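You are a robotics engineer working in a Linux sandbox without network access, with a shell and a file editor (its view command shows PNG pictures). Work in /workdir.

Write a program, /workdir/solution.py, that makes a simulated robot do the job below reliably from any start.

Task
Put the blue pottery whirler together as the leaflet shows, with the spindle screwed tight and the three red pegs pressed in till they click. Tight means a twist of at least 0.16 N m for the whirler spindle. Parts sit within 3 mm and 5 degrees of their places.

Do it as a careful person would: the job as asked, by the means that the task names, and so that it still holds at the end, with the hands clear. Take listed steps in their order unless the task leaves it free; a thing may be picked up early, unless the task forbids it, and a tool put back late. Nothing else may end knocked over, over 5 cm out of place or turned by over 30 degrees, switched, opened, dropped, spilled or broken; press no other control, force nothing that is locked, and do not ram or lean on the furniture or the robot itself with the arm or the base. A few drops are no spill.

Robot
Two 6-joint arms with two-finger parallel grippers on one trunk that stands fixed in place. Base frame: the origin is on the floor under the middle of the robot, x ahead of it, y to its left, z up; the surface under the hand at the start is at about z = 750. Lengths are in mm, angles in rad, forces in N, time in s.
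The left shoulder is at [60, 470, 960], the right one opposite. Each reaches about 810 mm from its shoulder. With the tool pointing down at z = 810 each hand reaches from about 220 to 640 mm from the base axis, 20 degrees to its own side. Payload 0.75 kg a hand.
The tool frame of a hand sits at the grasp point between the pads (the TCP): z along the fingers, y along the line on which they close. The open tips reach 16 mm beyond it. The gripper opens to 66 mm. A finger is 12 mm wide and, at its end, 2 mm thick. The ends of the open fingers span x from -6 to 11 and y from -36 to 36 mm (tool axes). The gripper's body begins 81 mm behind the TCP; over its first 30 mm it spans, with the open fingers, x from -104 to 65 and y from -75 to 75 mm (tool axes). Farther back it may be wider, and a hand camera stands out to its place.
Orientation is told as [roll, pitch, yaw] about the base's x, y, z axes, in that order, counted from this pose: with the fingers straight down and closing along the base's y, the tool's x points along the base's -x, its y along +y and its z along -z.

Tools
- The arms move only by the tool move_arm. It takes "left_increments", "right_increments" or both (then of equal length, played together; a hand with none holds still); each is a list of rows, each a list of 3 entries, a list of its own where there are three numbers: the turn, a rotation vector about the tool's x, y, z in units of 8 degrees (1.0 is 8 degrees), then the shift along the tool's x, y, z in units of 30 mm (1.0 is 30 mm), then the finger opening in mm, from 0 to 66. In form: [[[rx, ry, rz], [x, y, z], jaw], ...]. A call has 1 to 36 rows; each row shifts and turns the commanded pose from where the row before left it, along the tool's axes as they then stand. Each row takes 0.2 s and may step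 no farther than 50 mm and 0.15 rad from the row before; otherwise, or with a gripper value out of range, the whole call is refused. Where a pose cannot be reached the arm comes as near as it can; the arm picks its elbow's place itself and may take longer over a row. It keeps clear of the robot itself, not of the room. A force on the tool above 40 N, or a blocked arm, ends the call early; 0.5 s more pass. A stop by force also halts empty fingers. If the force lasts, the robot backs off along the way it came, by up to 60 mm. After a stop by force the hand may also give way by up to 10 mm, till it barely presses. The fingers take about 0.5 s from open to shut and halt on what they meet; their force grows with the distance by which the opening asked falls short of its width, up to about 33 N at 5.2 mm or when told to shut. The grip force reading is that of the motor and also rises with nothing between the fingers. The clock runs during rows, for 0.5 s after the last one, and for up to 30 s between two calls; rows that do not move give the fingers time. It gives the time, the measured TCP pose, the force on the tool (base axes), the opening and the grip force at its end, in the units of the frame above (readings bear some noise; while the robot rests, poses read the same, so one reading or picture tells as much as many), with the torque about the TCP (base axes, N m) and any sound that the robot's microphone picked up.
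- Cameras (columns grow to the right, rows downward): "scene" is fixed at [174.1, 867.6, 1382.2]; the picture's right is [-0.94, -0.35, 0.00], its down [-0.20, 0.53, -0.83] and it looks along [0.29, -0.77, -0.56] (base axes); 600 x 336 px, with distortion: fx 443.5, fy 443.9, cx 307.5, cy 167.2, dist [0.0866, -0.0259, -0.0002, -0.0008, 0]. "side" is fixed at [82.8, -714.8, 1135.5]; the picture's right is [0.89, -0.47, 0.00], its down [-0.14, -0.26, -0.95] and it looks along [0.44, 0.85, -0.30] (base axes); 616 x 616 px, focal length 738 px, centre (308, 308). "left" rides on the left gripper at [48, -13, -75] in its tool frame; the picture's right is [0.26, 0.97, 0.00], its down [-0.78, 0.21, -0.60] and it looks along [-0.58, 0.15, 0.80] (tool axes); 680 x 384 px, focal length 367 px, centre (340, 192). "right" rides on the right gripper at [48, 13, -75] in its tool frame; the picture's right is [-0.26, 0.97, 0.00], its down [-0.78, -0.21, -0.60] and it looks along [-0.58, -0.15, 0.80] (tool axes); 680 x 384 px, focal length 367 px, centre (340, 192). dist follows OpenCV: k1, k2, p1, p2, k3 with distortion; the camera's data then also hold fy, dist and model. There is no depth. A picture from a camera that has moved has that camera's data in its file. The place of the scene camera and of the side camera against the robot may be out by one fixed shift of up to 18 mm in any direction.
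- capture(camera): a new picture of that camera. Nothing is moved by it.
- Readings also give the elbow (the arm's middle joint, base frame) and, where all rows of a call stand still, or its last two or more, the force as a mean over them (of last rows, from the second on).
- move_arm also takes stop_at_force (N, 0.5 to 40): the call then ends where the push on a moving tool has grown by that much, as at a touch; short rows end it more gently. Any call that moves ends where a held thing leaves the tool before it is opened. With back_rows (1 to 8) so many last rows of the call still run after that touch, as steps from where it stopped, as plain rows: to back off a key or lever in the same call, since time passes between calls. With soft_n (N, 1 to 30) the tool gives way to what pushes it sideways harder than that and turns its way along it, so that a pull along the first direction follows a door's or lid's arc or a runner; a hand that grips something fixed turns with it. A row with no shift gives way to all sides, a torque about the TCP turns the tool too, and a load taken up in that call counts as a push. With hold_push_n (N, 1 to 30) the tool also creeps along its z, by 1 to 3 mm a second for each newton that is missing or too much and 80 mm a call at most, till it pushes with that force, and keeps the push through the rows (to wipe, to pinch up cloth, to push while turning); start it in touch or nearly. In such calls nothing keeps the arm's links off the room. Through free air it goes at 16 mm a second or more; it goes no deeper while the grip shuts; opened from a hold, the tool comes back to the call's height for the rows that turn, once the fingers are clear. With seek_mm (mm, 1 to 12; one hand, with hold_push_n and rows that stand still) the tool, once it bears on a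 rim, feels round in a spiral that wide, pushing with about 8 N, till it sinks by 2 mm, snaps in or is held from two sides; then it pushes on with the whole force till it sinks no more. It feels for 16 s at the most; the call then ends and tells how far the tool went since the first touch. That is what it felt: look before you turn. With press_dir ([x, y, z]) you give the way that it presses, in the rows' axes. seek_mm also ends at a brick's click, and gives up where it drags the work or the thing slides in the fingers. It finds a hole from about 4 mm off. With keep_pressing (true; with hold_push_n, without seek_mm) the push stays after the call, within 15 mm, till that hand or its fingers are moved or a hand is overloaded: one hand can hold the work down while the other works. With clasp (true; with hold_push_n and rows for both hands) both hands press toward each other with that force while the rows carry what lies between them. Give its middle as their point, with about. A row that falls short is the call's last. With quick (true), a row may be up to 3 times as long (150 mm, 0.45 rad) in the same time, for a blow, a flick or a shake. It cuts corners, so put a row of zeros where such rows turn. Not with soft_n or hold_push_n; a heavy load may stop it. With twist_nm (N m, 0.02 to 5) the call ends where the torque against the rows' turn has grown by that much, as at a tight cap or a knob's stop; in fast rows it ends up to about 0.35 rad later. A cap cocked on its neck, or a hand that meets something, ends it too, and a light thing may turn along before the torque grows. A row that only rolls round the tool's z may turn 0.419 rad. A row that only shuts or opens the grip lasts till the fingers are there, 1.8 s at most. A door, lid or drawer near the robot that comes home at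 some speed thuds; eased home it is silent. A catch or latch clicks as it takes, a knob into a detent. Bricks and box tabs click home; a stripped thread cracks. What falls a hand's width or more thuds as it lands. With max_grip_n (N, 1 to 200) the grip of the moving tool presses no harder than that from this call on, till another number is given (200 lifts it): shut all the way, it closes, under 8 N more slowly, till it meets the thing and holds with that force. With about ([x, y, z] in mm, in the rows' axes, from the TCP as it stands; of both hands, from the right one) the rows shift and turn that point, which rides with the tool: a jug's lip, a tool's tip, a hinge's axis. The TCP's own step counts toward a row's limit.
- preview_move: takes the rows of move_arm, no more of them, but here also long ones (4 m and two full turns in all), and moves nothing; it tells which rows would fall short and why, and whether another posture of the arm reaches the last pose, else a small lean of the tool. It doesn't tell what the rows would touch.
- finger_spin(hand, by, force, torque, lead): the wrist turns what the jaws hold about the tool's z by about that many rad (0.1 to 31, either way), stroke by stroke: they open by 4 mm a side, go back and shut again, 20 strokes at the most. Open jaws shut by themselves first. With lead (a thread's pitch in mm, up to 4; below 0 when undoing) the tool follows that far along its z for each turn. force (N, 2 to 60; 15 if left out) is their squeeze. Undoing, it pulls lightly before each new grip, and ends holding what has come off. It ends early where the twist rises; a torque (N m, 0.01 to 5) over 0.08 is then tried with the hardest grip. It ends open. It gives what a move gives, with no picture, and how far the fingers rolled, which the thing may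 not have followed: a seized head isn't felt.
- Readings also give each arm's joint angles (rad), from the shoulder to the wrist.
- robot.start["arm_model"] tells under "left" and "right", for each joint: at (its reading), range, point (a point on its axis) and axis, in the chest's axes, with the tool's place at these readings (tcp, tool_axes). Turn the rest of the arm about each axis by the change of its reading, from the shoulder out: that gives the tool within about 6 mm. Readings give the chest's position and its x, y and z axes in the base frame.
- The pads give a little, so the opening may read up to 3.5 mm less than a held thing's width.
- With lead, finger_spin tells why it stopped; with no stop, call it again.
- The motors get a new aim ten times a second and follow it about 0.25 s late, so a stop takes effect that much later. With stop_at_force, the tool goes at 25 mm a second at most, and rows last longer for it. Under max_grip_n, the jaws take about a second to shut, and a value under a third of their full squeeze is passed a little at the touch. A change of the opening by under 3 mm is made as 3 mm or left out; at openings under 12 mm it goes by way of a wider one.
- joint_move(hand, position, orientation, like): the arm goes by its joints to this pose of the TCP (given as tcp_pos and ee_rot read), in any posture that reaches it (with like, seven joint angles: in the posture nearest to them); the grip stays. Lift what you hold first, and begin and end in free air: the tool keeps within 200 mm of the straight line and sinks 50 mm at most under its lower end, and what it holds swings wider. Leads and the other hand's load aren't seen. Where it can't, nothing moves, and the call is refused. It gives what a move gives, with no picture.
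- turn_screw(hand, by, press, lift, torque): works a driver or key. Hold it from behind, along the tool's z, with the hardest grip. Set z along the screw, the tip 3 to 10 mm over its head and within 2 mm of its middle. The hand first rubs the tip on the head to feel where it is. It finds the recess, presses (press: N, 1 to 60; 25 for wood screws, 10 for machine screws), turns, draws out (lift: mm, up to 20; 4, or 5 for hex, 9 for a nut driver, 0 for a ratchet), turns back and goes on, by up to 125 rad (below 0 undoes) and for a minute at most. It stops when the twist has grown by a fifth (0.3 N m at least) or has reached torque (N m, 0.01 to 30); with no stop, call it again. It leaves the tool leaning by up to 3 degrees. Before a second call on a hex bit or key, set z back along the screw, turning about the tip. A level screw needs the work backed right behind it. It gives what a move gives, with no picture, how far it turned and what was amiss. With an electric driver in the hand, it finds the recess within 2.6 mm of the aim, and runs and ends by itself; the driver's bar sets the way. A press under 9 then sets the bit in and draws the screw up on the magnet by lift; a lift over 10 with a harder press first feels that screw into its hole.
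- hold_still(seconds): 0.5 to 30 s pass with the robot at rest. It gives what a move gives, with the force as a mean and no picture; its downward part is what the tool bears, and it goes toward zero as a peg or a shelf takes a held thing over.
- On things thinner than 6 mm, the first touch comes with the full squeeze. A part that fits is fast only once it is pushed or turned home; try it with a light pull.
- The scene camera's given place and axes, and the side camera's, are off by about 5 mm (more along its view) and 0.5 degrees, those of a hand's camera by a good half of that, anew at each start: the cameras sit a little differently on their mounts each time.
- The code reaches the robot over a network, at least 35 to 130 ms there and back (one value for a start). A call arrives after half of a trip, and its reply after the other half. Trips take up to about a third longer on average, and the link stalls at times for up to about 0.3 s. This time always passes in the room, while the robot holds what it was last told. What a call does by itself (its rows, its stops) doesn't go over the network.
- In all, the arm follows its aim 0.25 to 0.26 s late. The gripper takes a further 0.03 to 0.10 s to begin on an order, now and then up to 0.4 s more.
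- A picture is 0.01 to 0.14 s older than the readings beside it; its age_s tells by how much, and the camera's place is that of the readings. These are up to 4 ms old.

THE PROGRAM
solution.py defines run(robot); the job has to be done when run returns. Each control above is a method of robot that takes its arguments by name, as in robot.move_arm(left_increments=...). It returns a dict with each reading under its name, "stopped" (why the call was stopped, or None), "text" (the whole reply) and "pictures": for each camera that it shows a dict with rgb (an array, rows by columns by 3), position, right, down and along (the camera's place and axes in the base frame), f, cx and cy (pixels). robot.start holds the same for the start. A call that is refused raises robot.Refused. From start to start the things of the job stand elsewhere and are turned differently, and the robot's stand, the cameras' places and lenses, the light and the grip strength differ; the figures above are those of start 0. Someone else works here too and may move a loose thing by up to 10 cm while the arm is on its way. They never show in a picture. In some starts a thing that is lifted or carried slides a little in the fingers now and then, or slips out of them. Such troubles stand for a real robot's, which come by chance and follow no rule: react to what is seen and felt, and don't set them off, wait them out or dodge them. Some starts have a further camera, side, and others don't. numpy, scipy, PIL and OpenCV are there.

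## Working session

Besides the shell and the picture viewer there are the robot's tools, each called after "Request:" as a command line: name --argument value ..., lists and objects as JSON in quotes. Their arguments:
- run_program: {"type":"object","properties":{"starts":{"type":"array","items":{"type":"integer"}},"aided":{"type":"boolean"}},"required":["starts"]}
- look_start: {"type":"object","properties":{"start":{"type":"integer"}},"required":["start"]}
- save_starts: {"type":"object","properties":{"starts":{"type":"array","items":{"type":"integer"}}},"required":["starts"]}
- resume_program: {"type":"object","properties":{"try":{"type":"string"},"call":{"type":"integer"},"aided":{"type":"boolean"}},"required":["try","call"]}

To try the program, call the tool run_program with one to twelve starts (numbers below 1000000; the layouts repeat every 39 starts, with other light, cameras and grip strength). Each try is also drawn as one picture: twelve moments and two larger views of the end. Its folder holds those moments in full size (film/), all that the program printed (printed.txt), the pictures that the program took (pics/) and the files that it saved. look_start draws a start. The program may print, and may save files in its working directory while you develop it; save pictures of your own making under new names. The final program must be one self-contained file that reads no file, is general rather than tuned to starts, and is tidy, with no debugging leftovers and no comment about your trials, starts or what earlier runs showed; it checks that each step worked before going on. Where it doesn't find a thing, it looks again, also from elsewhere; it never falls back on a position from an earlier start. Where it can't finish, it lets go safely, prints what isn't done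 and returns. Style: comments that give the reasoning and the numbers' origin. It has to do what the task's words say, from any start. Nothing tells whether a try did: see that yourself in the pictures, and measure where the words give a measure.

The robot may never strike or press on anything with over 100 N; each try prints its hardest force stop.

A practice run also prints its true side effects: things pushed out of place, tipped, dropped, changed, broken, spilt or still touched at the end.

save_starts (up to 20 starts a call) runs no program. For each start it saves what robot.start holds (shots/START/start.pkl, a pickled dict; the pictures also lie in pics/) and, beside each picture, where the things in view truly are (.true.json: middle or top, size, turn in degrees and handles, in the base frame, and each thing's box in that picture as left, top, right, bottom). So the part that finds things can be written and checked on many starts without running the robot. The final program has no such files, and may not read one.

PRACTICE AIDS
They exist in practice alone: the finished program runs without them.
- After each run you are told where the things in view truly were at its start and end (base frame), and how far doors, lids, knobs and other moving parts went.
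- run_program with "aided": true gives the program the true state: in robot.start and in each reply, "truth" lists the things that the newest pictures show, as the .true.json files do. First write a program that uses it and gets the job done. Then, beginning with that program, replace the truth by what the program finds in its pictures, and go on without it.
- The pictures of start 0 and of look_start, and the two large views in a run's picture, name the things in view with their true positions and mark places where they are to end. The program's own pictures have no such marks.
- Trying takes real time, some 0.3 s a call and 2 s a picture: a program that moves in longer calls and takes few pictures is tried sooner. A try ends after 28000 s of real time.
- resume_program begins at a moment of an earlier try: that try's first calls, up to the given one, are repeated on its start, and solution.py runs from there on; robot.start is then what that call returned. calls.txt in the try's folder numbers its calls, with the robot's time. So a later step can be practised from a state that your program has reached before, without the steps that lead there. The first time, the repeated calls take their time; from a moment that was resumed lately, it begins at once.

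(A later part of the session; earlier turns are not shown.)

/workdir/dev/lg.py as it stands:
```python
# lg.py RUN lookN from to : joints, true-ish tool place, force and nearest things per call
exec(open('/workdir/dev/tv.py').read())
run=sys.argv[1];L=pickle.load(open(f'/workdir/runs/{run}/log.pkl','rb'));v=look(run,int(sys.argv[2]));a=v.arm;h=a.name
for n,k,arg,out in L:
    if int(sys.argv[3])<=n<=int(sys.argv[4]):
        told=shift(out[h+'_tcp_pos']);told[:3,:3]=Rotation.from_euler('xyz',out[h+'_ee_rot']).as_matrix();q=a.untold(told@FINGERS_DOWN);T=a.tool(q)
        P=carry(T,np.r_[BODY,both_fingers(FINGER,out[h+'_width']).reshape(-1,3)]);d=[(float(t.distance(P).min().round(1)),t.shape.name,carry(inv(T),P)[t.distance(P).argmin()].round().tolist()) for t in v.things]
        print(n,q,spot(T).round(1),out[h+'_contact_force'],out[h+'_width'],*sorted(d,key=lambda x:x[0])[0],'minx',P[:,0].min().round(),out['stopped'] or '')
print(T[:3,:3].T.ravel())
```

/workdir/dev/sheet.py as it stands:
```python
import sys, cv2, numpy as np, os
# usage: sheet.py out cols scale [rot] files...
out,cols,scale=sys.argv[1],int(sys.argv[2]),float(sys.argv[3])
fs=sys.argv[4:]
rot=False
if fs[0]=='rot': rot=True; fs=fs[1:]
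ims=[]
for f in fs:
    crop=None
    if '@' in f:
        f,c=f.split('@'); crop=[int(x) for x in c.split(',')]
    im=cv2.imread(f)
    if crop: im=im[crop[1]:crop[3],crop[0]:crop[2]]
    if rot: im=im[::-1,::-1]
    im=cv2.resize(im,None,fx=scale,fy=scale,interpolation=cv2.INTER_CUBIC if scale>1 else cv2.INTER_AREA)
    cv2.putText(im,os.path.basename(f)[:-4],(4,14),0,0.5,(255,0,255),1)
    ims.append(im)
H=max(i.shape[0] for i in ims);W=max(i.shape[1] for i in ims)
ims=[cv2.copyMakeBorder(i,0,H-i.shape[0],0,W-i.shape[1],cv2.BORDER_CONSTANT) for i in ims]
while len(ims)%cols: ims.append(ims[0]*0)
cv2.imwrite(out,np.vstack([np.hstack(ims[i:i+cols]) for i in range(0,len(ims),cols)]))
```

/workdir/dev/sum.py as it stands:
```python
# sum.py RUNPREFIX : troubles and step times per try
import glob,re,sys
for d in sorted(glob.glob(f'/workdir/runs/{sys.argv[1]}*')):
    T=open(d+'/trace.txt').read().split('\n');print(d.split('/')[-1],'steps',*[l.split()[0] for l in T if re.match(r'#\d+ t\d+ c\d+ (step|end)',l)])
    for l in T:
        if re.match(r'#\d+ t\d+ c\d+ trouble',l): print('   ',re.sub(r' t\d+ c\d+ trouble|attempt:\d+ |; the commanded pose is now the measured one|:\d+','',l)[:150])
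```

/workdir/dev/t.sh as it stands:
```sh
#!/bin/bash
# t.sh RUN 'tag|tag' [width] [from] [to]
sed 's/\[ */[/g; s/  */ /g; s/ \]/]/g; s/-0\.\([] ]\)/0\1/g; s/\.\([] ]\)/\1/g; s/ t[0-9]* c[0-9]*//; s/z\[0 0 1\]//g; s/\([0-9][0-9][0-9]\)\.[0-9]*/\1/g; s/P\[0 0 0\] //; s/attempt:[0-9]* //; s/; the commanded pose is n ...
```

Request:
run_program --starts '[0,3,4,5,6,10,11,12]'

```text
start 0: the program ran to its end; ended at 1223 s after 490 calls; force stops 0; side effects: none; picture: runs/033_start0/film.png
truly, at the start (base frame, mm): bearing washer middle [360.0, -115.0, 779.0], turned 90.0 degrees; ball ring middle [435.0, -115.0, 780.0], turned 90.0 degrees; bearing washer middle [510.0, -115.0, 779.0], turned 90.0 degrees; spoked whirler head middle [488.0, 314.0, 770.0], turned -133.0 degrees; whirler spindle middle [315.0, -166.0, 763.0], turned 85.0 degrees; centring peg middle [334.0, 22.0, 758.0], turned -149.0 degrees; centring peg middle [316.0, 171.0, 758.0], turned -140.0 degrees; centring peg middle [641.0, -187.0, 758.0], turned 162.0 degrees; whirler parts board middle [450.0, -85.0, 765.0], turned -90.0 degrees; cast whirler foot middle [460.0, 115.0, 771.0], turned -90.0 degrees
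truly, at the end (base frame, mm): bearing washer middle [460.0, 115.0, 811.0], turned 117.0 degrees; ball ring middle [459.0, 115.0, 819.0], turned 3.0 degrees; bearing washer middle [460.0, 115.0, 826.0], turned 166.0 degrees; spoked whirler head middle [459.0, 115.0, 850.0], turned 167.0 degrees; whirler spindle middle [460.0, 115.0, 821.0], turned 75.0 degrees; centring peg middle [512.0, 132.0, 880.0], turned 53.0 degrees; centring peg middle [447.0, 61.0, 880.0], turned 45.0 degrees; centring peg middle [418.0, 153.0, 880.0], turned -144.0 degrees
Done: spindle screwed tight
Done: first washer
Done: ball ring
Done: second washer
Done: head
Done: first peg
Done: second peg
Done: third peg

start 3: the program did not end by itself; ended at 156 s after 48 calls; force stops 0; side effects: none; picture: runs/033_start3/film.png
truly, at the start (base frame, mm): bearing washer middle [303.0, -175.0, 779.0], turned 86.0 degrees; ball ring middle [378.0, -179.0, 780.0], turned 86.0 degrees; bearing washer middle [453.0, -184.0, 779.0], turned 86.0 degrees; spoked whirler head middle [417.0, 245.0, 770.0], turned -99.0 degrees; whirler spindle middle [318.0, 9.0, 763.0], turned -121.0 degrees; centring peg middle [461.0, -38.0, 758.0], turned 85.0 degrees; centring peg middle [336.0, 114.0, 758.0], turned 165.0 degrees; centring peg middle [610.0, 31.0, 758.0], turned 16.0 degrees; whirler parts board middle [395.0, -150.0, 765.0], turned -94.0 degrees; cast whirler foot middle [460.0, 65.0, 771.0], turned -90.0 degrees
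truly, at the end (base frame, mm): bearing washer middle [303.0, -175.0, 779.0], turned 86.0 degrees; ball ring middle [378.0, -179.0, 780.0], turned 86.0 degrees; bearing washer middle [453.0, -184.0, 779.0], turned 86.0 degrees; spoked whirler head middle [417.0, 245.0, 770.0], turned -99.0 degrees; whirler spindle middle [318.0, 9.0, 763.0], turned -121.0 degrees; centring peg middle [461.0, -38.0, 758.0], turned 85.0 degrees; centring peg middle [336.0, 114.0, 758.0], turned 165.0 degrees; centring peg middle [610.0, 31.0, 758.0], turned 16.0 degrees; whirler parts board middle [395.0, -150.0, 765.0], turned -94.0 degrees; cast whirler foot middle [460.0, 65.0, 771.0], turned -90.0 degrees

start 4: the program ran to its end; ended at 1070 s after 325 calls; force stops 0; side effects: none; picture: runs/033_start4/film.png
truly, at the start (base frame, mm): bearing washer middle [300.0, -150.0, 779.0], turned 93.0 degrees; ball ring middle [375.0, -146.0, 780.0], turned 93.0 degrees; bearing washer middle [450.0, -143.0, 779.0], turned 93.0 degrees; spoked whirler head middle [390.0, 314.0, 770.0], turned 105.0 degrees; whirler spindle middle [541.0, 257.0, 763.0], turned -130.0 degrees; centring peg middle [615.0, -169.0, 758.0], turned 69.0 degrees; centring peg middle [565.0, 81.0, 758.0], turned -32.0 degrees; centring peg middle [510.0, 12.0, 758.0], turned 164.0 degrees; whirler parts board middle [388.0, -116.0, 765.0], turned -87.0 degrees; cast whirler foot middle [460.0, 115.0, 771.0], turned -90.0 degrees; leaflet middle [710.0, 171.0, 883.0], turned -92.0 degrees
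truly, at the end (base frame, mm): bearing washer middle [460.0, 116.0, 827.0], turned 122.0 degrees; ball ring middle [460.0, 116.0, 819.0], turned -150.0 degrees; bearing washer middle [460.0, 117.0, 812.0], turned 12.0 degrees; spoked whirler head middle [390.0, 314.0, 770.0], turned 105.0 degrees; whirler spindle middle [460.0, 116.0, 821.0], turned -73.0 degrees; centring peg middle [615.0, -169.0, 758.0], turned 69.0 degrees; centring peg middle [544.0, 46.0, 758.0], turned -157.0 degrees; centring peg middle [510.0, 12.0, 758.0], turned 164.0 degrees; cast whirler foot middle [460.0, 116.0, 771.0], turned -91.0 degrees; leaflet middle [710.0, 171.0, 883.0], turned -92.0 degrees; whirler parts board middle [387.0, -117.0, 765.0], turned -88.0 degrees
Done: spindle screwed tight
Done: first washer
Done: ball ring
Done: second washer
Trouble: the peg is not between the fingers
Trouble: no free way for the left hand
Trouble: no free way for the left hand
Trouble: no free way for the left hand
Trouble: no free way for the left hand
Trouble: no free way for the left hand
Trouble: no free way for the left hand
Trouble: no free way for the left hand
Trouble: no free way for the left hand
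Trouble: no free way for the left hand
Trouble: no free way for the left hand
Trouble: no free way for the left hand
Giving up, since the trouble does not end. Not done: head, first peg, second peg, third peg.
Trouble: no free way for the left hand
Trouble: no free way for the left hand

start 5: the program ran to its end; ended at 1662 s after 379 calls; force stops 0; side effects: none; picture: runs/033_start5/film.png
truly, at the start (base frame, mm): bearing washer middle [359.0, -167.0, 779.0], turned 89.0 degrees; ball ring middle [434.0, -169.0, 780.0], turned 89.0 degrees; bearing washer middle [509.0, -170.0, 779.0], turned 89.0 degrees; spoked whirler head middle [454.0, 300.0, 770.0], turned -126.0 degrees; whirler spindle middle [548.0, 40.0, 763.0], turned 154.0 degrees; centring peg middle [517.0, 144.0, 758.0], turned 75.0 degrees; centring peg middle [494.0, 43.0, 758.0], turned -55.0 degrees; centring peg middle [332.0, -210.0, 758.0], turned -69.0 degrees; whirler parts board middle [449.0, -139.0, 765.0], turned -91.0 degrees; cast whirler foot middle [410.0, 65.0, 771.0], turned -90.0 degrees; leaflet middle [717.0, -16.0, 883.0], turned -87.0 degrees
truly, at the end (base frame, mm): bearing washer middle [359.0, -167.0, 779.0], turned 89.0 degrees; ball ring middle [434.0, -169.0, 780.0], turned 89.0 degrees; bearing washer middle [509.0, -170.0, 779.0], turned 89.0 degrees; spoked whirler head middle [454.0, 300.0, 770.0], turned -126.0 degrees; whirler spindle middle [387.0, 68.0, 821.0], turned -57.0 degrees; centring peg middle [517.0, 144.0, 758.0], turned 75.0 degrees; centring peg middle [494.0, 43.0, 758.0], turned -55.0 degrees; centring peg middle [332.0, -210.0, 758.0], turned -69.0 degrees
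Trouble: the spindle is not where it was
Trouble: the spindle is not where it was
Trouble: the spindle cannot be gripped as it seems to lie
Trouble: the spindle cannot be gripped as it seems to lie
Trouble: the spindle is not where it was
Giving up, since the spindle is nowhere to be seen. Not done: spindle screwed tight, first washer, ball ring, second washer, head, first peg, second peg, third peg.

start 6: the simulator could not run this start; take another

start 10: the program did not end by itself; ended at 766 s after 298 calls; force stops 0; side effects: none; picture: runs/033_start10/film.png
truly, at the start (base frame, mm): bearing washer middle [402.0, -111.0, 779.0], turned 95.0 degrees; ball ring middle [476.0, -105.0, 780.0], turned 95.0 degrees; bearing washer middle [551.0, -99.0, 779.0], turned 95.0 degrees; spoked whirler head middle [496.0, 313.0, 770.0], turned -75.0 degrees; whirler spindle middle [354.0, 46.0, 763.0], turned 7.0 degrees; centring peg middle [563.0, 75.0, 758.0], turned 78.0 degrees; centring peg middle [604.0, 46.0, 758.0], turned 97.0 degrees; centring peg middle [301.0, -107.0, 758.0], turned -8.0 degrees; cast whirler foot middle [460.0, 115.0, 771.0], turned -90.0 degrees; whirler parts board middle [489.0, -74.0, 765.0], turned -85.0 degrees; leaflet middle [752.0, 147.0, 883.0], turned -96.0 degrees
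truly, at the end (base frame, mm): bearing washer middle [459.0, 114.0, 826.0], turned 17.0 degrees; ball ring middle [459.0, 114.0, 819.0], turned -176.0 degrees; bearing washer middle [459.0, 115.0, 811.0], turned 172.0 degrees; spoked whirler head middle [496.0, 313.0, 770.0], turned -75.0 degrees; whirler spindle middle [459.0, 115.0, 821.0], turned 124.0 degrees; centring peg middle [336.0, 143.0, 758.0], turned -29.0 degrees; centring peg middle [365.0, 254.0, 758.0], turned 150.0 degrees; centring peg middle [301.0, -107.0, 758.0], turned -8.0 degrees; cast whirler foot middle [459.0, 115.0, 771.0], turned -90.0 degrees; whirler parts board middle [487.0, -75.0, 765.0], turned -86.0 degrees; leaflet middle [752.0, 147.0, 883.0], turned -96.0 degrees
Done: spindle screwed tight
Done: first washer
Done: ball ring
Done: second washer

start 11: the program ran to its end; ended at 1036 s after 412 calls; force stops 0; side effects: none; picture: runs/033_start11/film.png
truly, at the start (base frame, mm): bearing washer middle [418.0, -78.0, 779.0], turned 87.0 degrees; ball ring middle [493.0, -82.0, 780.0], turned 87.0 degrees; bearing washer middle [568.0, -87.0, 779.0], turned 87.0 degrees; spoked whirler head middle [423.0, 315.0, 770.0], turned 156.0 degrees; whirler spindle middle [342.0, 112.0, 763.0], turned 36.0 degrees; centring peg middle [306.0, -8.0, 758.0], turned -177.0 degrees; centring peg middle [312.0, -118.0, 758.0], turned -177.0 degrees; centring peg middle [612.0, 97.0, 758.0], turned -27.0 degrees; cast whirler foot middle [460.0, 115.0, 771.0], turned -90.0 degrees; whirler parts board middle [510.0, -53.0, 765.0], turned -93.0 degrees
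truly, at the end (base frame, mm): bearing washer middle [459.0, 115.0, 826.0], turned 94.0 degrees; ball ring middle [459.0, 115.0, 819.0], turned -167.0 degrees; bearing washer middle [459.0, 115.0, 811.0], turned 121.0 degrees; spoked whirler head middle [459.0, 115.0, 850.0], turned 170.0 degrees; whirler spindle middle [459.0, 115.0, 821.0], turned 68.0 degrees; centring peg middle [449.0, 60.0, 880.0], turned 163.0 degrees; centring peg middle [416.0, 151.0, 880.0], turned -142.0 degrees; centring peg middle [511.0, 133.0, 880.0], turned 80.0 degrees
Done: spindle screwed tight
Done: first washer
Done: ball ring
Done: second washer
Done: head
Done: first peg
Done: second peg
Done: third peg

start 12: the program ran to its end; ended at 1358 s after 566 calls; force stops 0; side effects: none; picture: runs/033_start12/film.png
truly, at the start (base frame, mm): bearing washer middle [360.0, -115.0, 779.0], turned 90.0 degrees; ball ring middle [435.0, -115.0, 780.0], turned 90.0 degrees; bearing washer middle [510.0, -115.0, 779.0], turned 90.0 degrees; spoked whirler head middle [407.0, 323.0, 770.0], turned 172.0 degrees; whirler spindle middle [572.0, -160.0, 773.0], turned 163.0 degrees; centring peg middle [382.0, 7.0, 758.0], turned -31.0 degrees; centring peg middle [416.0, -179.0, 758.0], turned 11.0 degrees; centring peg middle [282.0, -120.0, 758.0], turned 7.0 degrees; cast whirler foot middle [460.0, 115.0, 771.0], turned -90.0 degrees; whirler parts board middle [450.0, -85.0, 765.0], turned -90.0 degrees; leaflet middle [735.0, 182.0, 883.0], turned -95.0 degrees
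truly, at the end (base frame, mm): bearing washer middle [457.0, 112.0, 826.0], turned 113.0 degrees; ball ring middle [457.0, 112.0, 819.0], turned -157.0 degrees; bearing washer middle [458.0, 113.0, 811.0], turned 42.0 degrees; spoked whirler head middle [457.0, 112.0, 850.0], turned 171.0 degrees; whirler spindle middle [458.0, 113.0, 821.0], turned 102.0 degrees; centring peg middle [509.0, 132.0, 880.0], turned 48.0 degrees; centring peg middle [448.0, 57.0, 880.0], turned -117.0 degrees; centring peg middle [414.0, 148.0, 880.0], turned -118.0 degrees
Trouble: the spindle does not go into its place
Done: spindle screwed tight
Done: first washer
Done: ball ring
Done: second washer
Trouble: the fingers are held up on their way to the head
Done: head
Done: first peg
Done: second peg
Trouble: the peg is not between the fingers
Done: third peg
```

```bash
cd /workdir; python3 dev/sum.py 033; for s in 3 10; do tail -3 runs/033_start$s/trace.txt | cut -c1-200; cat runs/033_start$s/printed.txt | tail -3; tail -2 runs/033_start$s/calls.txt | cut -c1-200; ls -la --time-style=full-iso runs/033_start$s/trace.txt; done; ls runs/033_start6; for s in 0 4 5 11 12; do stat -c '%w %y' runs/033_start$s/trace.txt; tail -1 runs/033_start$s/trace.txt; done; free -m; cat /sys/fs/cgroup/memory.events /sys/fs/cgroup/memory.peak /sys/fs/cgroup/memory.max 2>/dev/null; df -h /workdir | tail -1
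```

```text
033_start0 steps #45 #203 #229 #266 #297 #376 #409 #446 #486 #490
033_start10 steps #45 #140 #181 #218 #253
033_start11 steps #45 #161 #190 #221 #250 #302 #340 #374 #408 #412
033_start12 steps #49 #236 #285 #321 #355 #418 #454 #491 #562 #566
    #119 the spindle does not go into its place mount_spindle stand_spindle insert
    #388 the fingers are held up on their way to the head slip_on fetch take grasp
    #512 the peg is not between the fingers press_in fetch take grasp
033_start3 steps #48
033_start4 steps #46 #154 #183 #232 #279 #325
    #301 the peg is not between the fingers ready_pegs relay take grasp
    #303 no free way for the left hand recover find_again look_for explore go_to_best travel
    #305 no free way for the left hand recover find_again look_for explore go_to_best travel
    #307 no free way for the left hand recover find_again look_for explore go_to_best travel
    #309 no free way for the left hand recover find_again look_for explore go_to_best travel
    #311 no free way for the left hand recover find_again look_for explore go_to_best travel
    #313 no free way for the left hand recover find_again look_for explore go_to_best travel
    #315 no free way for the left hand recover find_again look_for explore go_to_best travel
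    #317 no free way for the left hand recover find_again look_for explore go_to_best travel
    #319 no free way for the left hand recover find_again look_for explore go_to_best travel
    #321 no free way for the left hand recover find_again look_for explore go_to_best travel
    #323 no free way for the left hand recover find_again look_for explore go_to_best travel
033_start5 steps #47 #379
    #182 the spindle is not where it was mount_spindle screw_in see_spindle
    #229 the spindle is not where it was mount_spindle stand_spindle fetch take grasp
    #275 the spindle cannot be gripped as it seems to lie mount_spindle stand_spindle fetch plan
    #292 the spindle cannot be gripped as it seems to lie mount_spindle stand_spindle fetch plan
    #317 the spindle is not where it was mount_spindle stand_spindle fetch take grasp
033_start6 steps #47
#48 t156 c56 board 0.72 [board [ 393.83 -152.49  749.76] z[-0.  0.  1.] m0.89 v0.85 t1.00]
#48 t156 c56 things <foot [460.18  62.6  750.  ] z[0. 0. 1.]> <leaflet [671.75  -1.47 755.32] z[0.5  0.03 0.87]> <head [418.58 243.09 750.  ] z[0. 0. 1.]> <peg [610.18  26.98 758.  ] z[-0.97 -0.26  0.
#48 t156 c56 step <<run_path>.Job object at 0x7f1ed22ce660>
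47 155.7 s move_arm
48 155.7 s capture
-rw-r--r-- 1 agent agent 6294 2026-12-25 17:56:46.166416012 +0000 runs/033_start3/trace.txt
#295 t760 c172 lower [-0.3  -2.19 -0.38] [ 0.3 -1.5  5.7] 14.50 left
#296 t762 c172 released [ 0.81 -0.5  -0.51]
#298 t766 c177 plan <peg [363.49 254.22 758.  ] z[0.5  0.87 0.  ]> 1.84 left H(w16 jaw30 h5 tilt-46 c0.0) P[0. 0. 0.]z[0. 0. 1.] None
Done: first washer
Done: ball ring
Done: second washer
297 763.9 s move_arm
298 765.6 s move_arm
-rw-r--r-- 1 agent agent 18268 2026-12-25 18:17:26.470416012 +0000 runs/033_start10/trace.txt
log.pkl
looks
pics
printed.txt
solution.py
state_47.pkl
trace.txt
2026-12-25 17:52:56.170416012 +0000 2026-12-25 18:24:44.430416012 +0000
#490 t1223 c223 end
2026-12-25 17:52:56.966416012 +0000 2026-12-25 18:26:01.170416012 +0000
#325 t1070 c469 end
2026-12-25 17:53:20.118416012 +0000 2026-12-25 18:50:29.982416012 +0000
#379 t1662 c1667 end
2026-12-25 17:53:18.190416012 +0000 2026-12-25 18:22:28.466416012 +0000
#412 t1036 c200 end
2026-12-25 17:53:20.442416012 +0000 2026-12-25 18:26:53.614416012 +0000
#566 t1358 c222 end
               total        used        free      shared  buff/cache   available
Mem:            3984         351        2971          13         886        3632
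Swap:              0           0           0
/dev/vda        252G  5.7G   76G   7% /
```

```bash
cd /workdir; dmesg 2>/dev/null | grep -i -E "oom|killed" | tail -5; dev/t.sh 033_start4 'plan|before|near|at|gripped|released|trouble|TEXT' 170 279 303; python3 dev/lg.py 033_start4 $(ls runs/033_start4/looks | grep pkl | sed 's/.pkl//' | sort -n | awk '$1<301' | tail -1) 283 305 | cut -c1-200
```

```text
#279 plan <peg [569 82.49 758] z[-0.85 0.53 0]> 5.98 left H(w16 jaw37 h5 tilt75 c0.9) P[253 82.88 758]z[0.5 -0.87 0]
#281 before <peg [569 82.49 758] z[-0.85 0.53 0]> [peg [567 83.05 755] z[-0.84 0.53 0.11] m0.86 v1.00 t0.96]
#292 near [2.15 -2.11 7.99]
#297 at [1.27 -0.25 1.29] [0.7 -1.1 -0.4]
#298 gripped 0.00 [1.41 -0.35 -2.72] [-11.7 7.9 2.4]
#299 released [0.1 -0.7 0.1]
#301 trouble the peg is not between the fingers ready_pegs:2000 relay:1984 take:1611 grasp:1607
#303 trouble no free way for the left hand recover:2222 find_again:2199 look_for:1365 explore:1236 go_to_best:1063 travel:1038
283 [0.63 1.18 0.53 0.09 1.3  2.89] [558.6  91.7 781. ] [3.6, -3.6, 0.8] 36.9 9.7 peg [8.0, -18.0, 16.0] minx 456.0 
284 [0.63 1.17 0.55 0.09 1.28 2.89] [559.5  90.6 780.8] [3.6, -3.0, 0.0] 36.9 9.2 peg [8.0, -18.0, 16.0] minx 457.0 
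285 [0.63 1.17 0.55 0.09 1.28 2.89] [559.6  90.6 780.8] [3.3, -1.6, 0.0] 36.9 9.3 peg [8.0, -18.0, 16.0] minx 457.0 
286 [0.63 1.17 0.54 0.08 1.29 2.89] [559.3  92.5 780.4] [-7.0, 4.4, -0.7] 36.9 8.4 peg [-2.0, 18.0, 16.0] minx 456.0 
287 [0.63 1.17 0.53 0.09 1.29 2.89] [561.   89.9 784.5] [-10.8, 8.5, 0.2] 36.9 11.4 peg [8.0, -18.0, 16.0] minx 457.0 
288 [0.63 1.17 0.57 0.08 1.27 2.89] [557.   93.1 775. ] [9.0, -6.3, 0.9] 36.9 8.0 peg [-3.0, 18.0, 16.0] minx 455.0 
289 [0.63 1.17 0.56 0.08 1.28 2.89] [557.9  92.7 776.2] [-6.1, 3.7, -1.5] 36.9 7.7 peg [-2.0, 18.0, 16.0] minx 455.0 
290 [0.63 1.17 0.55 0.08 1.28 2.89] [558.2  92.8 777.2] [-5.2, 2.9, -1.0] 36.9 7.7 peg [-2.0, 18.0, 16.0] minx 456.0 
291 [0.63 1.17 0.54 0.08 1.29 2.89] [560.1  91.3 783.9] [-6.3, 3.4, 0.3] 36.9 10.7 peg [-2.0, 18.0, 16.0] minx 457.0 
292 [0.63 1.17 0.57 0.08 1.27 2.89] [557.4  93.6 774. ] [13.2, -9.6, -1.6] 36.9 7.4 peg [-3.0, 18.0, 16.0] minx 455.0 
293 [0.63 1.22 0.48 0.07 1.3  2.9 ] [561.5  90.4 770.5] [-14.0, 10.9, 2.6] 36.9 7.1 peg [-4.0, 19.0, 10.0] minx 458.0 
294 [0.63 1.22 0.48 0.08 1.3  2.89] [559.5  88.7 769.5] [5.9, -4.8, 0.2] 36.9 6.1 peg [9.0, -19.0, 13.0] minx 458.0 
295 [0.63 1.22 0.49 0.08 1.29 2.89] [560.   90.1 766.6] [7.2, -4.6, -0.2] 36.9 7.9 peg [10.0, -19.0, 10.0] minx 458.0 
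296 [0.63 1.22 0.47 0.07 1.3  2.9 ] [562.4  88.7 772.1] [-5.0, 4.0, -0.9] 36.9 7.6 peg [8.0, -18.0, 16.0] minx 459.0 
297 [0.63 1.23 0.48 0.08 1.3  2.9 ] [559.3  89.7 766.9] [0.7, -1.1, -0.4] 36.9 7.2 peg [9.0, -19.0, 10.0] minx 457.0 
298 [0.63 1.22 0.47 0.08 1.31 2.9 ] [559.1  89.8 770.9] [-11.7, 7.9, 2.4] 0.0 -7.1 peg [3.0, -0.0, 13.0] minx 457.0 
299 [0.63 1.22 0.48 0.08 1.31 2.9 ] [559.2  89.1 771. ] [6.1, -5.7, 0.0] 36.9 6.3 peg [8.0, -18.0, 16.0] minx 457.0 
300 [0.63 1.16 0.53 0.08 1.33 2.89] [556.8  94.4 793.5] [15.6, -11.4, -3.4] 36.9 16.8 peg [-2.0, 18.0, 16.0] minx 456.0 
301 [0.63 1.21 0.26 0.08 1.54 2.9 ] [561.1  92.2 842.9] [-7.5, 5.4, 1.3] 66.0 26.6 spindle [-20.0, 38.0, -42.0] minx 460.0 
302 [0.63 1.2  0.28 0.08 1.53 2.9 ] [561.3  92.1 843.2] [-6.8, 5.1, 1.2] 66.0 26.7 spindle [-20.0, 38.0, -42.0] minx 460.0 
303 [0.63 1.2  0.27 0.08 1.53 2.9 ] [561.3  92.  843.2] [-6.3, 4.5, 1.2] 66.0 26.7 spindle [-20.0, 38.0, -42.0] minx 460.0 
304 [0.63 1.21 0.27 0.07 1.53 2.91] [561.3  91.5 841.3] [-1.1, 1.0, 1.3] 66.0 27.1 spindle [-20.0, 38.0, -42.0] minx 459.0 
305 [0.63 1.2  0.28 0.07 1.53 2.91] [561.2  91.5 841.2] [-0.9, 2.3, 0.2] 66.0 27.1 spindle [-20.0, 38.0, -42.0] minx 459.0 
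[ 0.63 -0.76  0.15 -0.77 -0.64  0.04  0.07 -0.14 -0.99]
```

```bash
cd /workdir; dev/t.sh 033_start5 'spindle|stroke|whirler|trouble|inserted|hex|home|TEXT' 170 60 185; grep -E "^#(18[0-9]|19|2[0-2])" runs/033_start5/trace.txt | cut -d' ' -f1-4 | uniq -c | head -40 | tr '\n' ';'
```

```text
#61 whirler <foot [411 64.05 750] > [foot [410 64.35 749] z[-0.01 0 1] m0.85 v1.00 t0.92]
#71 inserted 2.00 [0.15 -0.24 -1.57]
#76 whirler <foot [410 64.35 749] > [foot [411 64.52 749]  m0.89 v0.57 t0.98]
#76 spindle [spindle [412 66.21 828] z[0.01 0.01 1] m0.85 v1.00 t0.45]
#81 stroke [-0.23 -0.08 0.02] 15.00 0.15 [1.6 -2.4 -0.7] False
#84 spindle [spindle [410 65.99 826] z[-0.01 0.01 1] m0.76 v0.93 t0.97]
#89 stroke [0.07 -0.19 -0.35] 15.00 0.17 [-2.3 2.6 -0.2] False
#92 spindle [spindle [410 66.05 824] z[-0.01 0.01 1] m0.77 v0.88 t0.97]
#104 stroke [0.28 -1.15 -0.24] 15.10 0.10 [-1.8 1.5 0.1] False
#107 spindle [spindle [410 66.45 823] z[-0.01 0.01 1] m0.80 v0.91 t0.97]
#119 stroke [0.73 -1.05 -0.04] 15.10 0.09 [2.2 -1.5 -0.3] False
#122 spindle [spindle [409 66.84 822] z[-0.01 0 1] m0.85 v0.87 t0.97]
#134 stroke [-0.13 -0.17 -0.15] 15.10 0.19 [4 -3.2 -0.4] False
#137 spindle [spindle [409 66.8 821]  m0.82 v0.90 t0.97]
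#149 stroke [0.51 -0.89 -0.05] 15.10 0.24 [-1.3 0.7 -0.3] False
#152 spindle [spindle [409 66.74 820]  m0.86 v0.91 t0.97]
#164 TEXT ['stopped in row 8 (left hand): the torque grew by the amount asked'] []
#164 stroke [-0.04 1.54 -2.21] 14.80 -0.11 [1.6 -2.7 1.1] True
#167 spindle [spindle [410 67.22 824] z[0.03 -0.05 1] m0.66 v0.65 t0.97]
#179 TEXT ['stopped in row 8 (left hand): the torque grew by the amount asked'] []
#179 stroke [0.24 -0.75 -0.3] 14.80 -0.12 [3.4 -3.7 2.5] True
#182 spindle [spindle [412 66.53 826] z[-0.02 0.02 1] m0.38 v0.76 t0.97]
#182 trouble the spindle is not where it was mount_spindle:2124 screw_in:2078 see_spindle:2051
      1 #21 t70 c11 calib;      1 #182 t480 c137 spindle;      1 #182 t480 c137 trouble;      4 #196 t516 c173 fallen;      4 #196 t516 c174 fallen;      4 #196 t516 c175 fallen;      3 #196 t516 c176 fallen;      1 #196 t516 c177 fallen;      3 #202 t565 c204 fallen;      4 #202 t565 c205 fallen;      4 #202 t565 c206 fallen;      4 #202 t565 c207 fallen;      1 #202 t565 c208 fallen;      4 #207 t610 c273 fallen;      5 #207 t610 c274 fallen;      5 #207 t610 c275 fallen;      2 #207 t610 c276 fallen;      3 #219 t686 c289 search;      1 #219 t686 c290 search;      4 #219 t686 c372 fallen;      5 #219 t686 c373 fallen;      6 #219 t686 c374 fallen;      1 #219 t686 c375 fallen;      5 #227 t736 c386 search;      1 #227 t736 c387 search;      4 #227 t736 c465 fallen;      4 #227 t736 c466 fallen;      4 #227 t736 c467 fallen;      3 #227 t736 c468 fallen;      1 #227 t736 c469 fallen;      1 #227 t736 c472 plan;      1 #229 t770 c473 before;      1 #229 t770 c473 trouble;
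```

```bash
cd /workdir; python3 dev/lg.py 033_start5 152 150 183 | cut -c1-130 | awk 'NR<3 || NR>10'; cd runs/033_start5/looks; python3 /workdir/dev/sheet.py /tmp/a.png 2 1 137.png 152.png 167.png 182.png
```

```text
150 [ 0.87  0.75  1.2  -0.04  1.17 -2.69] [410.2  67.3 832.7] [-2.6, 2.2, -2.1] 30.1 6.8 spindle [-2.0, 15.0, 16.0] minx 292.0 
151 [ 0.87  0.75  1.19 -0.03  1.18  2.68] [410.8  66.  833.9] [-0.7, 0.9, -2.4] 30.1 6.0 spindle [-2.0, 15.0, 16.0] minx 330.0 
161 [ 0.87  0.74  1.2  -0.03  1.16  2.7 ] [410.1  66.6 832.9] [-2.6, 3.9, -2.4] 30.1 6.7 spindle [-3.0, 15.0, 16.0] minx 329.0 
162 [ 0.87  0.74  1.2  -0.02  1.17  2.69] [409.8  65.2 833.2] [-1.1, 0.6, 1.5] 30.1 6.8 spindle [-2.0, -15.0, 16.0] minx 329.0 
163 [ 0.87  0.74  1.2  -0.03  1.16  2.7 ] [410.1  65.6 833.1] [-1.9, 1.5, 1.8] 14.8 -0.7 spindle [-3.0, 7.0, 16.0] minx 329.0 
164 [ 0.88  0.74  1.2  -0.01  1.18  1.33] [399.1  61.3 832.7] [1.6, -2.7, 1.1] 9.0 -1.5 spindle [-10.0, 7.0, -8.0] minx 326.0 stop
165 [ 0.88  0.74  1.2  -0.02  1.18  1.34] [399.6  61.5 832.7] [0.2, 0.2, 0.0] 29.8 6.6 spindle [-2.0, 18.0, 16.0] minx 327.0 
166 [ 0.88  0.74  1.2  -0.02  1.17  2.7 ] [402.4  59.8 834.5] [1.3, -0.1, -0.7] 30.2 -0.9 spindle [-4.0, -16.0, 10.0] minx 322.0 
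168 [ 0.86  0.74  1.19 -0.02  1.18  2.7 ] [411.2  69.3 835.6] [1.7, -2.8, -4.1] 29.8 5.0 spindle [3.0, 15.0, 16.0] minx 331.0 
169 [ 0.86  0.74  1.19 -0.01  1.17  2.69] [411.9  65.9 837.5] [8.0, -9.3, -2.5] 29.8 5.0 spindle [-2.0, 15.0, 16.0] minx 331.0 
170 [ 0.86  0.74  1.21 -0.01  1.17  2.69] [409.6  69.1 833.9] [8.2, -10.3, -2.0] 29.8 6.7 spindle [3.0, 15.0, 16.0] minx 330.0 
171 [ 0.86  0.73  1.2  -0.01  1.18  2.69] [411.1  66.7 838.6] [-3.1, 2.4, -3.4] 29.8 5.7 spindle [-2.0, 15.0, 16.0] minx 331.0 
172 [ 0.86  0.73  1.2  -0.01  1.17  2.68] [411.   66.5 838.5] [3.9, -5.3, 1.3] 29.8 5.9 spindle [-3.0, 15.0, 16.0] minx 331.0 
173 [ 0.86  0.73  1.2  -0.01  1.19  2.69] [409.8  67.9 838.4] [-3.2, 3.1, 1.5] 29.8 7.0 spindle [3.0, 15.0, 16.0] minx 330.0 
174 [ 0.86  0.73  1.2  -0.01  1.17  2.69] [411.3  66.8 838. ] [2.3, -3.9, 2.2] 29.8 5.5 spindle [-3.0, 15.0, 16.0] minx 331.0 
175 [ 0.86  0.73  1.2  -0.01  1.17  2.69] [410.1  67.6 836. ] [2.5, -3.8, 2.0] 29.8 6.7 spindle [-2.0, 15.0, 16.0] minx 330.0 
176 [ 0.86  0.74  1.2  -0.01  1.18  2.68] [409.5  68.8 835.9] [-0.3, -0.7, -0.7] 29.8 7.0 spindle [3.0, 15.0, 16.0] minx 330.0 
177 [ 0.86  0.73  1.2  -0.01  1.17  2.68] [410.   68.  835.8] [0.7, -0.7, -1.2] 29.8 6.7 spindle [3.0, 15.0, 16.0] minx 330.0 
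178 [ 0.86  0.73  1.2  -0.01  1.17  2.68] [409.7  67.9 835.9] [2.0, -3.0, -0.6] 14.8 -0.3 spindle [3.0, 7.0, 16.0] minx 330.0 
179 [0.87 0.73 1.21 0.   1.18 1.26] [400.1  64.  836. ] [3.4, -3.7, 2.5] 9.1 -2.5 spindle [-10.0, -7.0, -8.0] minx 328.0 stopped i
180 [0.87 0.73 1.21 0.   1.19 1.27] [398.9  65.2 836.1] [-4.3, 4.9, 0.4] 30.0 6.3 spindle [-8.0, -17.0, -4.0] minx 328.0 
181 [0.87 0.73 1.21 0.   1.18 2.69] [402.6  63.3 836.4] [2.2, -0.2, -2.3] 30.7 -0.7 spindle [-2.0, -15.0, 16.0] minx 324.0 
183 [ 0.87  0.73  1.21 -0.    1.18  2.7 ] [402.9  65.4 836.2] [4.0, -4.2, -0.1] 30.2 0.0 spindle [-2.0, -15.0, 16.0] minx 324.0 
[ 0.24 -0.97  0.04 -0.97 -0.24  0.01 -0.   -0.04 -1.  ]
```

View /tmp/a.png

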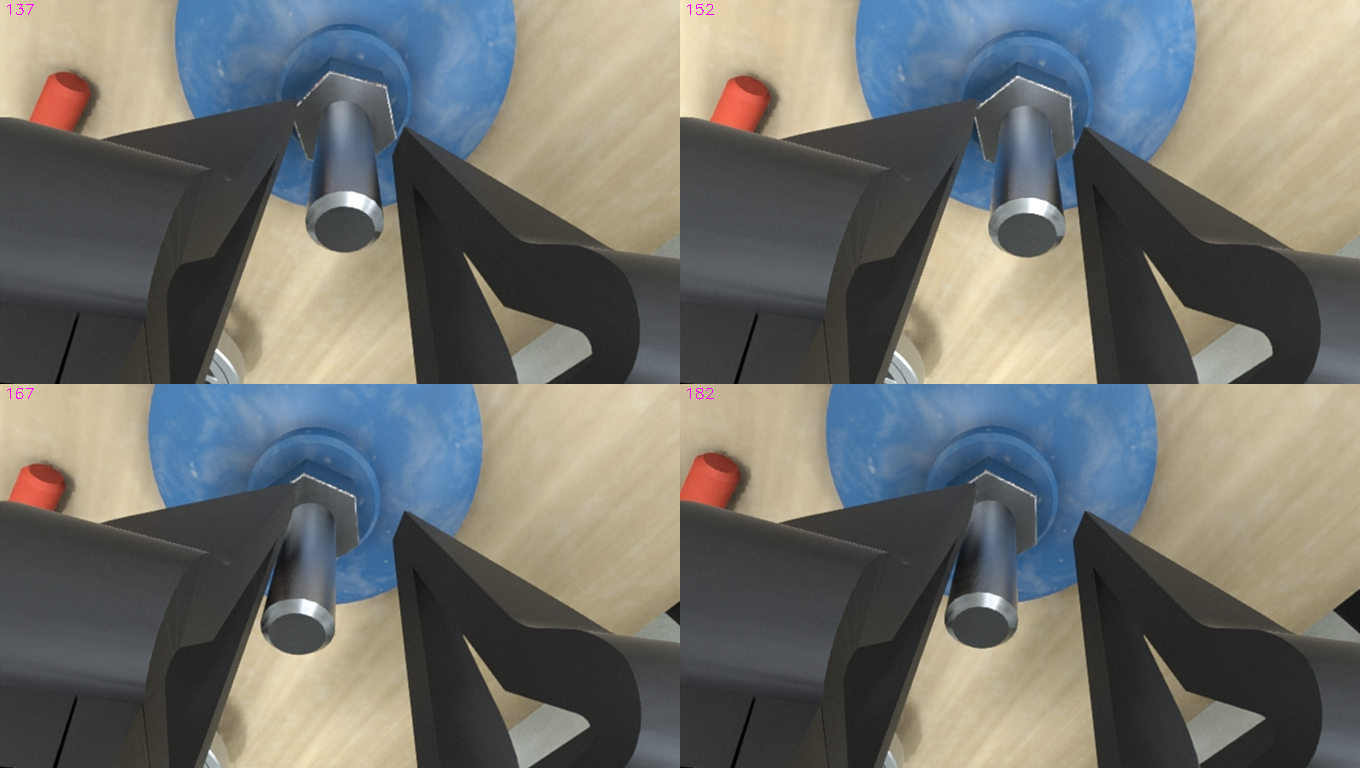

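```bash
cd /workdir; for r in 032_start2 032_start40 032_start47 032_start48 033_start0 033_start11 033_start12 033_start4 033_start10; do echo $r $(dev/t.sh $r 'spindle|stroke|home|hex' 200 | sed -E 's/.*spindle \[spindle \[[^ ]+ [^ ]+ ([0-9]+)\].* m([0-9.]+).*/\1/; s/.*stroke.*True/STOP/; s/.*stroke.*False//; s/.*hex /hex/; s/.*home //'); done; dev/t.sh 033_start12 'load|group|dip|inserted|trouble|hover' 160 60 120; dev/t.sh 033_start12 'plan|before|near|at|gripped|trouble' 160 375 390;  dev/t.sh 033_start12 'plan|before|near|at|gripped|trouble' 160 491 513
```

```text
032_start2 829 826 824 823 822 820 820 hex29.60 819 True -1.16
032_start40 826 825 824 823 822 820 820 819 hex29.40 819 True 0.10
032_start47 826 825 824 823 822 820 819 hex29.40 819 True -0.23
032_start48 828 825 824 823 822 820 819 hex29.60 819 True -1.05
033_start0 828 826 824 823 821 821 819 hex29.40 819 True -0.54
033_start11 827 825 823 823 821 820 820 hex29.60 818 True -1.50
033_start12 827 826 824 823 822 820 STOP 820 hex29.40 819 True -0.90
033_start4 828 825 824 823 821 820 820 hex29.40 818 True -1.77
033_start10 828 825 824 822 822 820 STOP 819 hex29.60 819 True -0.90
#63 load <spindle [-15.06 0 1.19] z[-0.91 0 -0.41]> P[-15.25 -0.37 0]z[-0.91 0.01 -0.41] [spindle [414 106 851] z[0.59 0.04 0.8] m0.74 v0.81 t0.97]
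#65 hover [-0.54 1.49 0.37 -0.17 0.35 0.17]
#66 load <spindle [-15.25 -0.37 0] z[-0.91 0.01 -0.41]> P[-15.25 -0.37 0]z[-0.91 0.01 -0.41] [spindle [457 114 837] z[-0.01 -0.01 1] m0.77 v0.81 t0.85]
#66 group [0.58 0.03 -0.49 0.01 -0.22 0] 0.68 0.45
#70 hover [-0.82 0.39 0.22 0.12 -0.11 0.08]
#71 dip [-0.33 0.21 1.78] [0 0] [-2 -3 0.8] 30.20
#72 dip [-0.72 -0.08 -0.2] [0 0] [-6.9 -7.7 5.7] 30.00
#73 dip [0.04 0.41 -0.2] [0 0] [-1.2 -1.5 3.6] 30.00
#74 dip [-0.1 0.44 -0.37] [-0.6 -0.89] [-5.4 -6.2 6.1] 30.00
#75 dip [-0.07 0.41 -0.29] [1.12 0.54] [-8.4 -9.5 6.9] 29.90
#75 inserted 2.00 [-0.07 0.41 -0.29]
#79 load <spindle [-15.25 -0.37 0] z[-0.91 0.01 -0.41]> P[-14.88 -0.46 -0.34]z[-0.91 0.01 -0.41] [spindle [369 129 889] z[0.24 -0.65 0.72] m0.83 v0.81 t0.97]
#81 hover [-0.48 0.47 -0.36 -0.09 0.19 0.21]
#82 load <spindle [-14.88 -0.46 -0.34] z[-0.91 0.01 -0.41]> P[-14.88 -0.46 -0.34]z[-0.91 0.01 -0.41] [spindle [457 115 839] z[-0.01 0 1] m0.81 v0.82 t0.94]
#82 group [-0.15 -0.79 -0.38 -0.19 -0.24 0] 0.77 0.42
#84 hover [-0.15 0.03 0.13 -0.3 0.07 -0.01]
#85 dip [0.02 -1.42 -0.16] [0 0] [-4.4 -7 4.4] 29.80
#86 dip [0.23 -1.12 -0.26] [0 0] [-6.3 -10.3 6.6] 29.80
#87 dip [0.41 -1 -0.4] [-0.6 -0.89] [-6.5 -8.9 7.6] 29.80
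#88 dip [0.26 -0.46 -0.22] [1.11 0.54] [-4.6 -7 6.2] 29.80
#88 inserted 2.00 [0.26 -0.46 -0.22]
#92 load <spindle [-14.88 -0.46 -0.34] z[-0.91 0.01 -0.41]> P[-14.69 -0.34 -0.56]z[-0.91 0.01 -0.42] [spindle [429 40.52 880] z[0.5 0.26 0.83] m0.80 v0.83 t0.97
#94 hover [-0.68 -0.35 -0.89 -0.13 0.31 -0.14]
#95 load <spindle [-14.69 -0.34 -0.56] z[-0.91 0.01 -0.42]> P[-14.69 -0.33 -0.56]z[-0.91 0.01 -0.42] [spindle [458 115 840] z[-0.01 0 1] m0.81 v0.81 t0.91]
#95 group [0.17 -0.21 -0.26 0.11 -0.2 0] 0.67 0.41
#98 hover [0.58 0.2 -0.41 0.11 0.05 -0.11]
#99 dip [-0.22 -1.2 0.7] [0 0] [-5.6 -5.8 1.9] 29.60
#100 dip [0.27 -0.37 -0.04] [0 0] [-2.3 -1.1 1.8] 29.60
#101 dip [0.53 -0.21 -0.31] [0 0] [-6.4 -6.3 4.1] 29.60
#102 dip [-0.79 -1.25 -0.21] [-0.6 -0.89] [6.5 6.3 -5.3] 29.60
#103 dip [1.66 -0.04 -0.33] [1.12 0.54] [-11.7 -11.5 7.2] 29.60
#103 inserted 2.00 [1.66 -0.04 -0.33]
#106 load <spindle [-14.69 -0.33 -0.56] z[-0.91 0.01 -0.42]> P[-14.33 -0.33 -0.83]z[-0.91 0.01 -0.42] [spindle [387 151 912] z[0.45 -0.54 0.72] m0.80 v0.82 t0.9
#109 hover [0.45 -1.3 0.3 0.11 -0.28 -0.05]
#110 load <spindle [-14.33 -0.33 -0.83] z[-0.91 0.01 -0.42]> P[-14.33 -0.33 -0.83]z[-0.91 0.01 -0.42] [spindle [457 117 838] z[0.01 0 1] m0.77 v0.82 t0.97]
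#110 group [-0.54 -0.55 -0.66 -0.2 -0.19 0] 0.70 0.45
#113 hover [0.24 0.69 -0.11 -0.05 0.25 -0.32]
#114 dip [-0.01 -0.42 4.26] [0 0] [1.4 4.4 0.1] 29.60
#115 dip [-0.43 -2.11 1.83] [0 0] [3.2 8.5 -3.8] 29.60
#116 dip [-1.65 -1.51 -0.58] [0 0] [-2.4 -4 2.5] 29.60
#117 dip [-0.08 -0.85 -0.59] [0 0] [0.5 1.2 1.3] 29.60
#118 dip [1.42 -0.69 -0.15] [0.96 0.47] [0.5 2.1 1.3] 29.80
#118 inserted 2.00 [1.42 -0.69 -0.15]
#119 trouble the spindle does not go into its place mount_spindle:2123 stand_spindle:2041 insert:1878
#376 before <head [404 324 750] > [head [403 324 749]  m0.75 v0.59 t0.98]
#383 near [0.06 0.43 -0.64]
#388 at [-2.91 5.36 -4.77] [-4 1.6 10.2]
#388 trouble the fingers are held up on their way to the head slip_on:1941 fetch:1838 take:1611 grasp:1597
#491 plan <peg [378 8.79 758] z[-0.85 0.53 0]> 2.54 left H(w16 jaw30 h5 tilt-42 c0.0) None
#494 before <peg [378 8.79 758] z[-0.85 0.53 0]> [peg [381 7.35 756] z[-0.86 0.52 0.01] m0.94 v1.00 t0.96]
#505 near [0.46 -2.03 1.93]
#508 at [0.61 0.68 0.15] [-1.4 3.5 2.2]
#509 gripped 0.00 [0.71 1.05 0.02] [-0.6 2 1.2]
#512 trouble the peg is not between the fingers press_in:2163 fetch:1838 take:1611 grasp:1607
```

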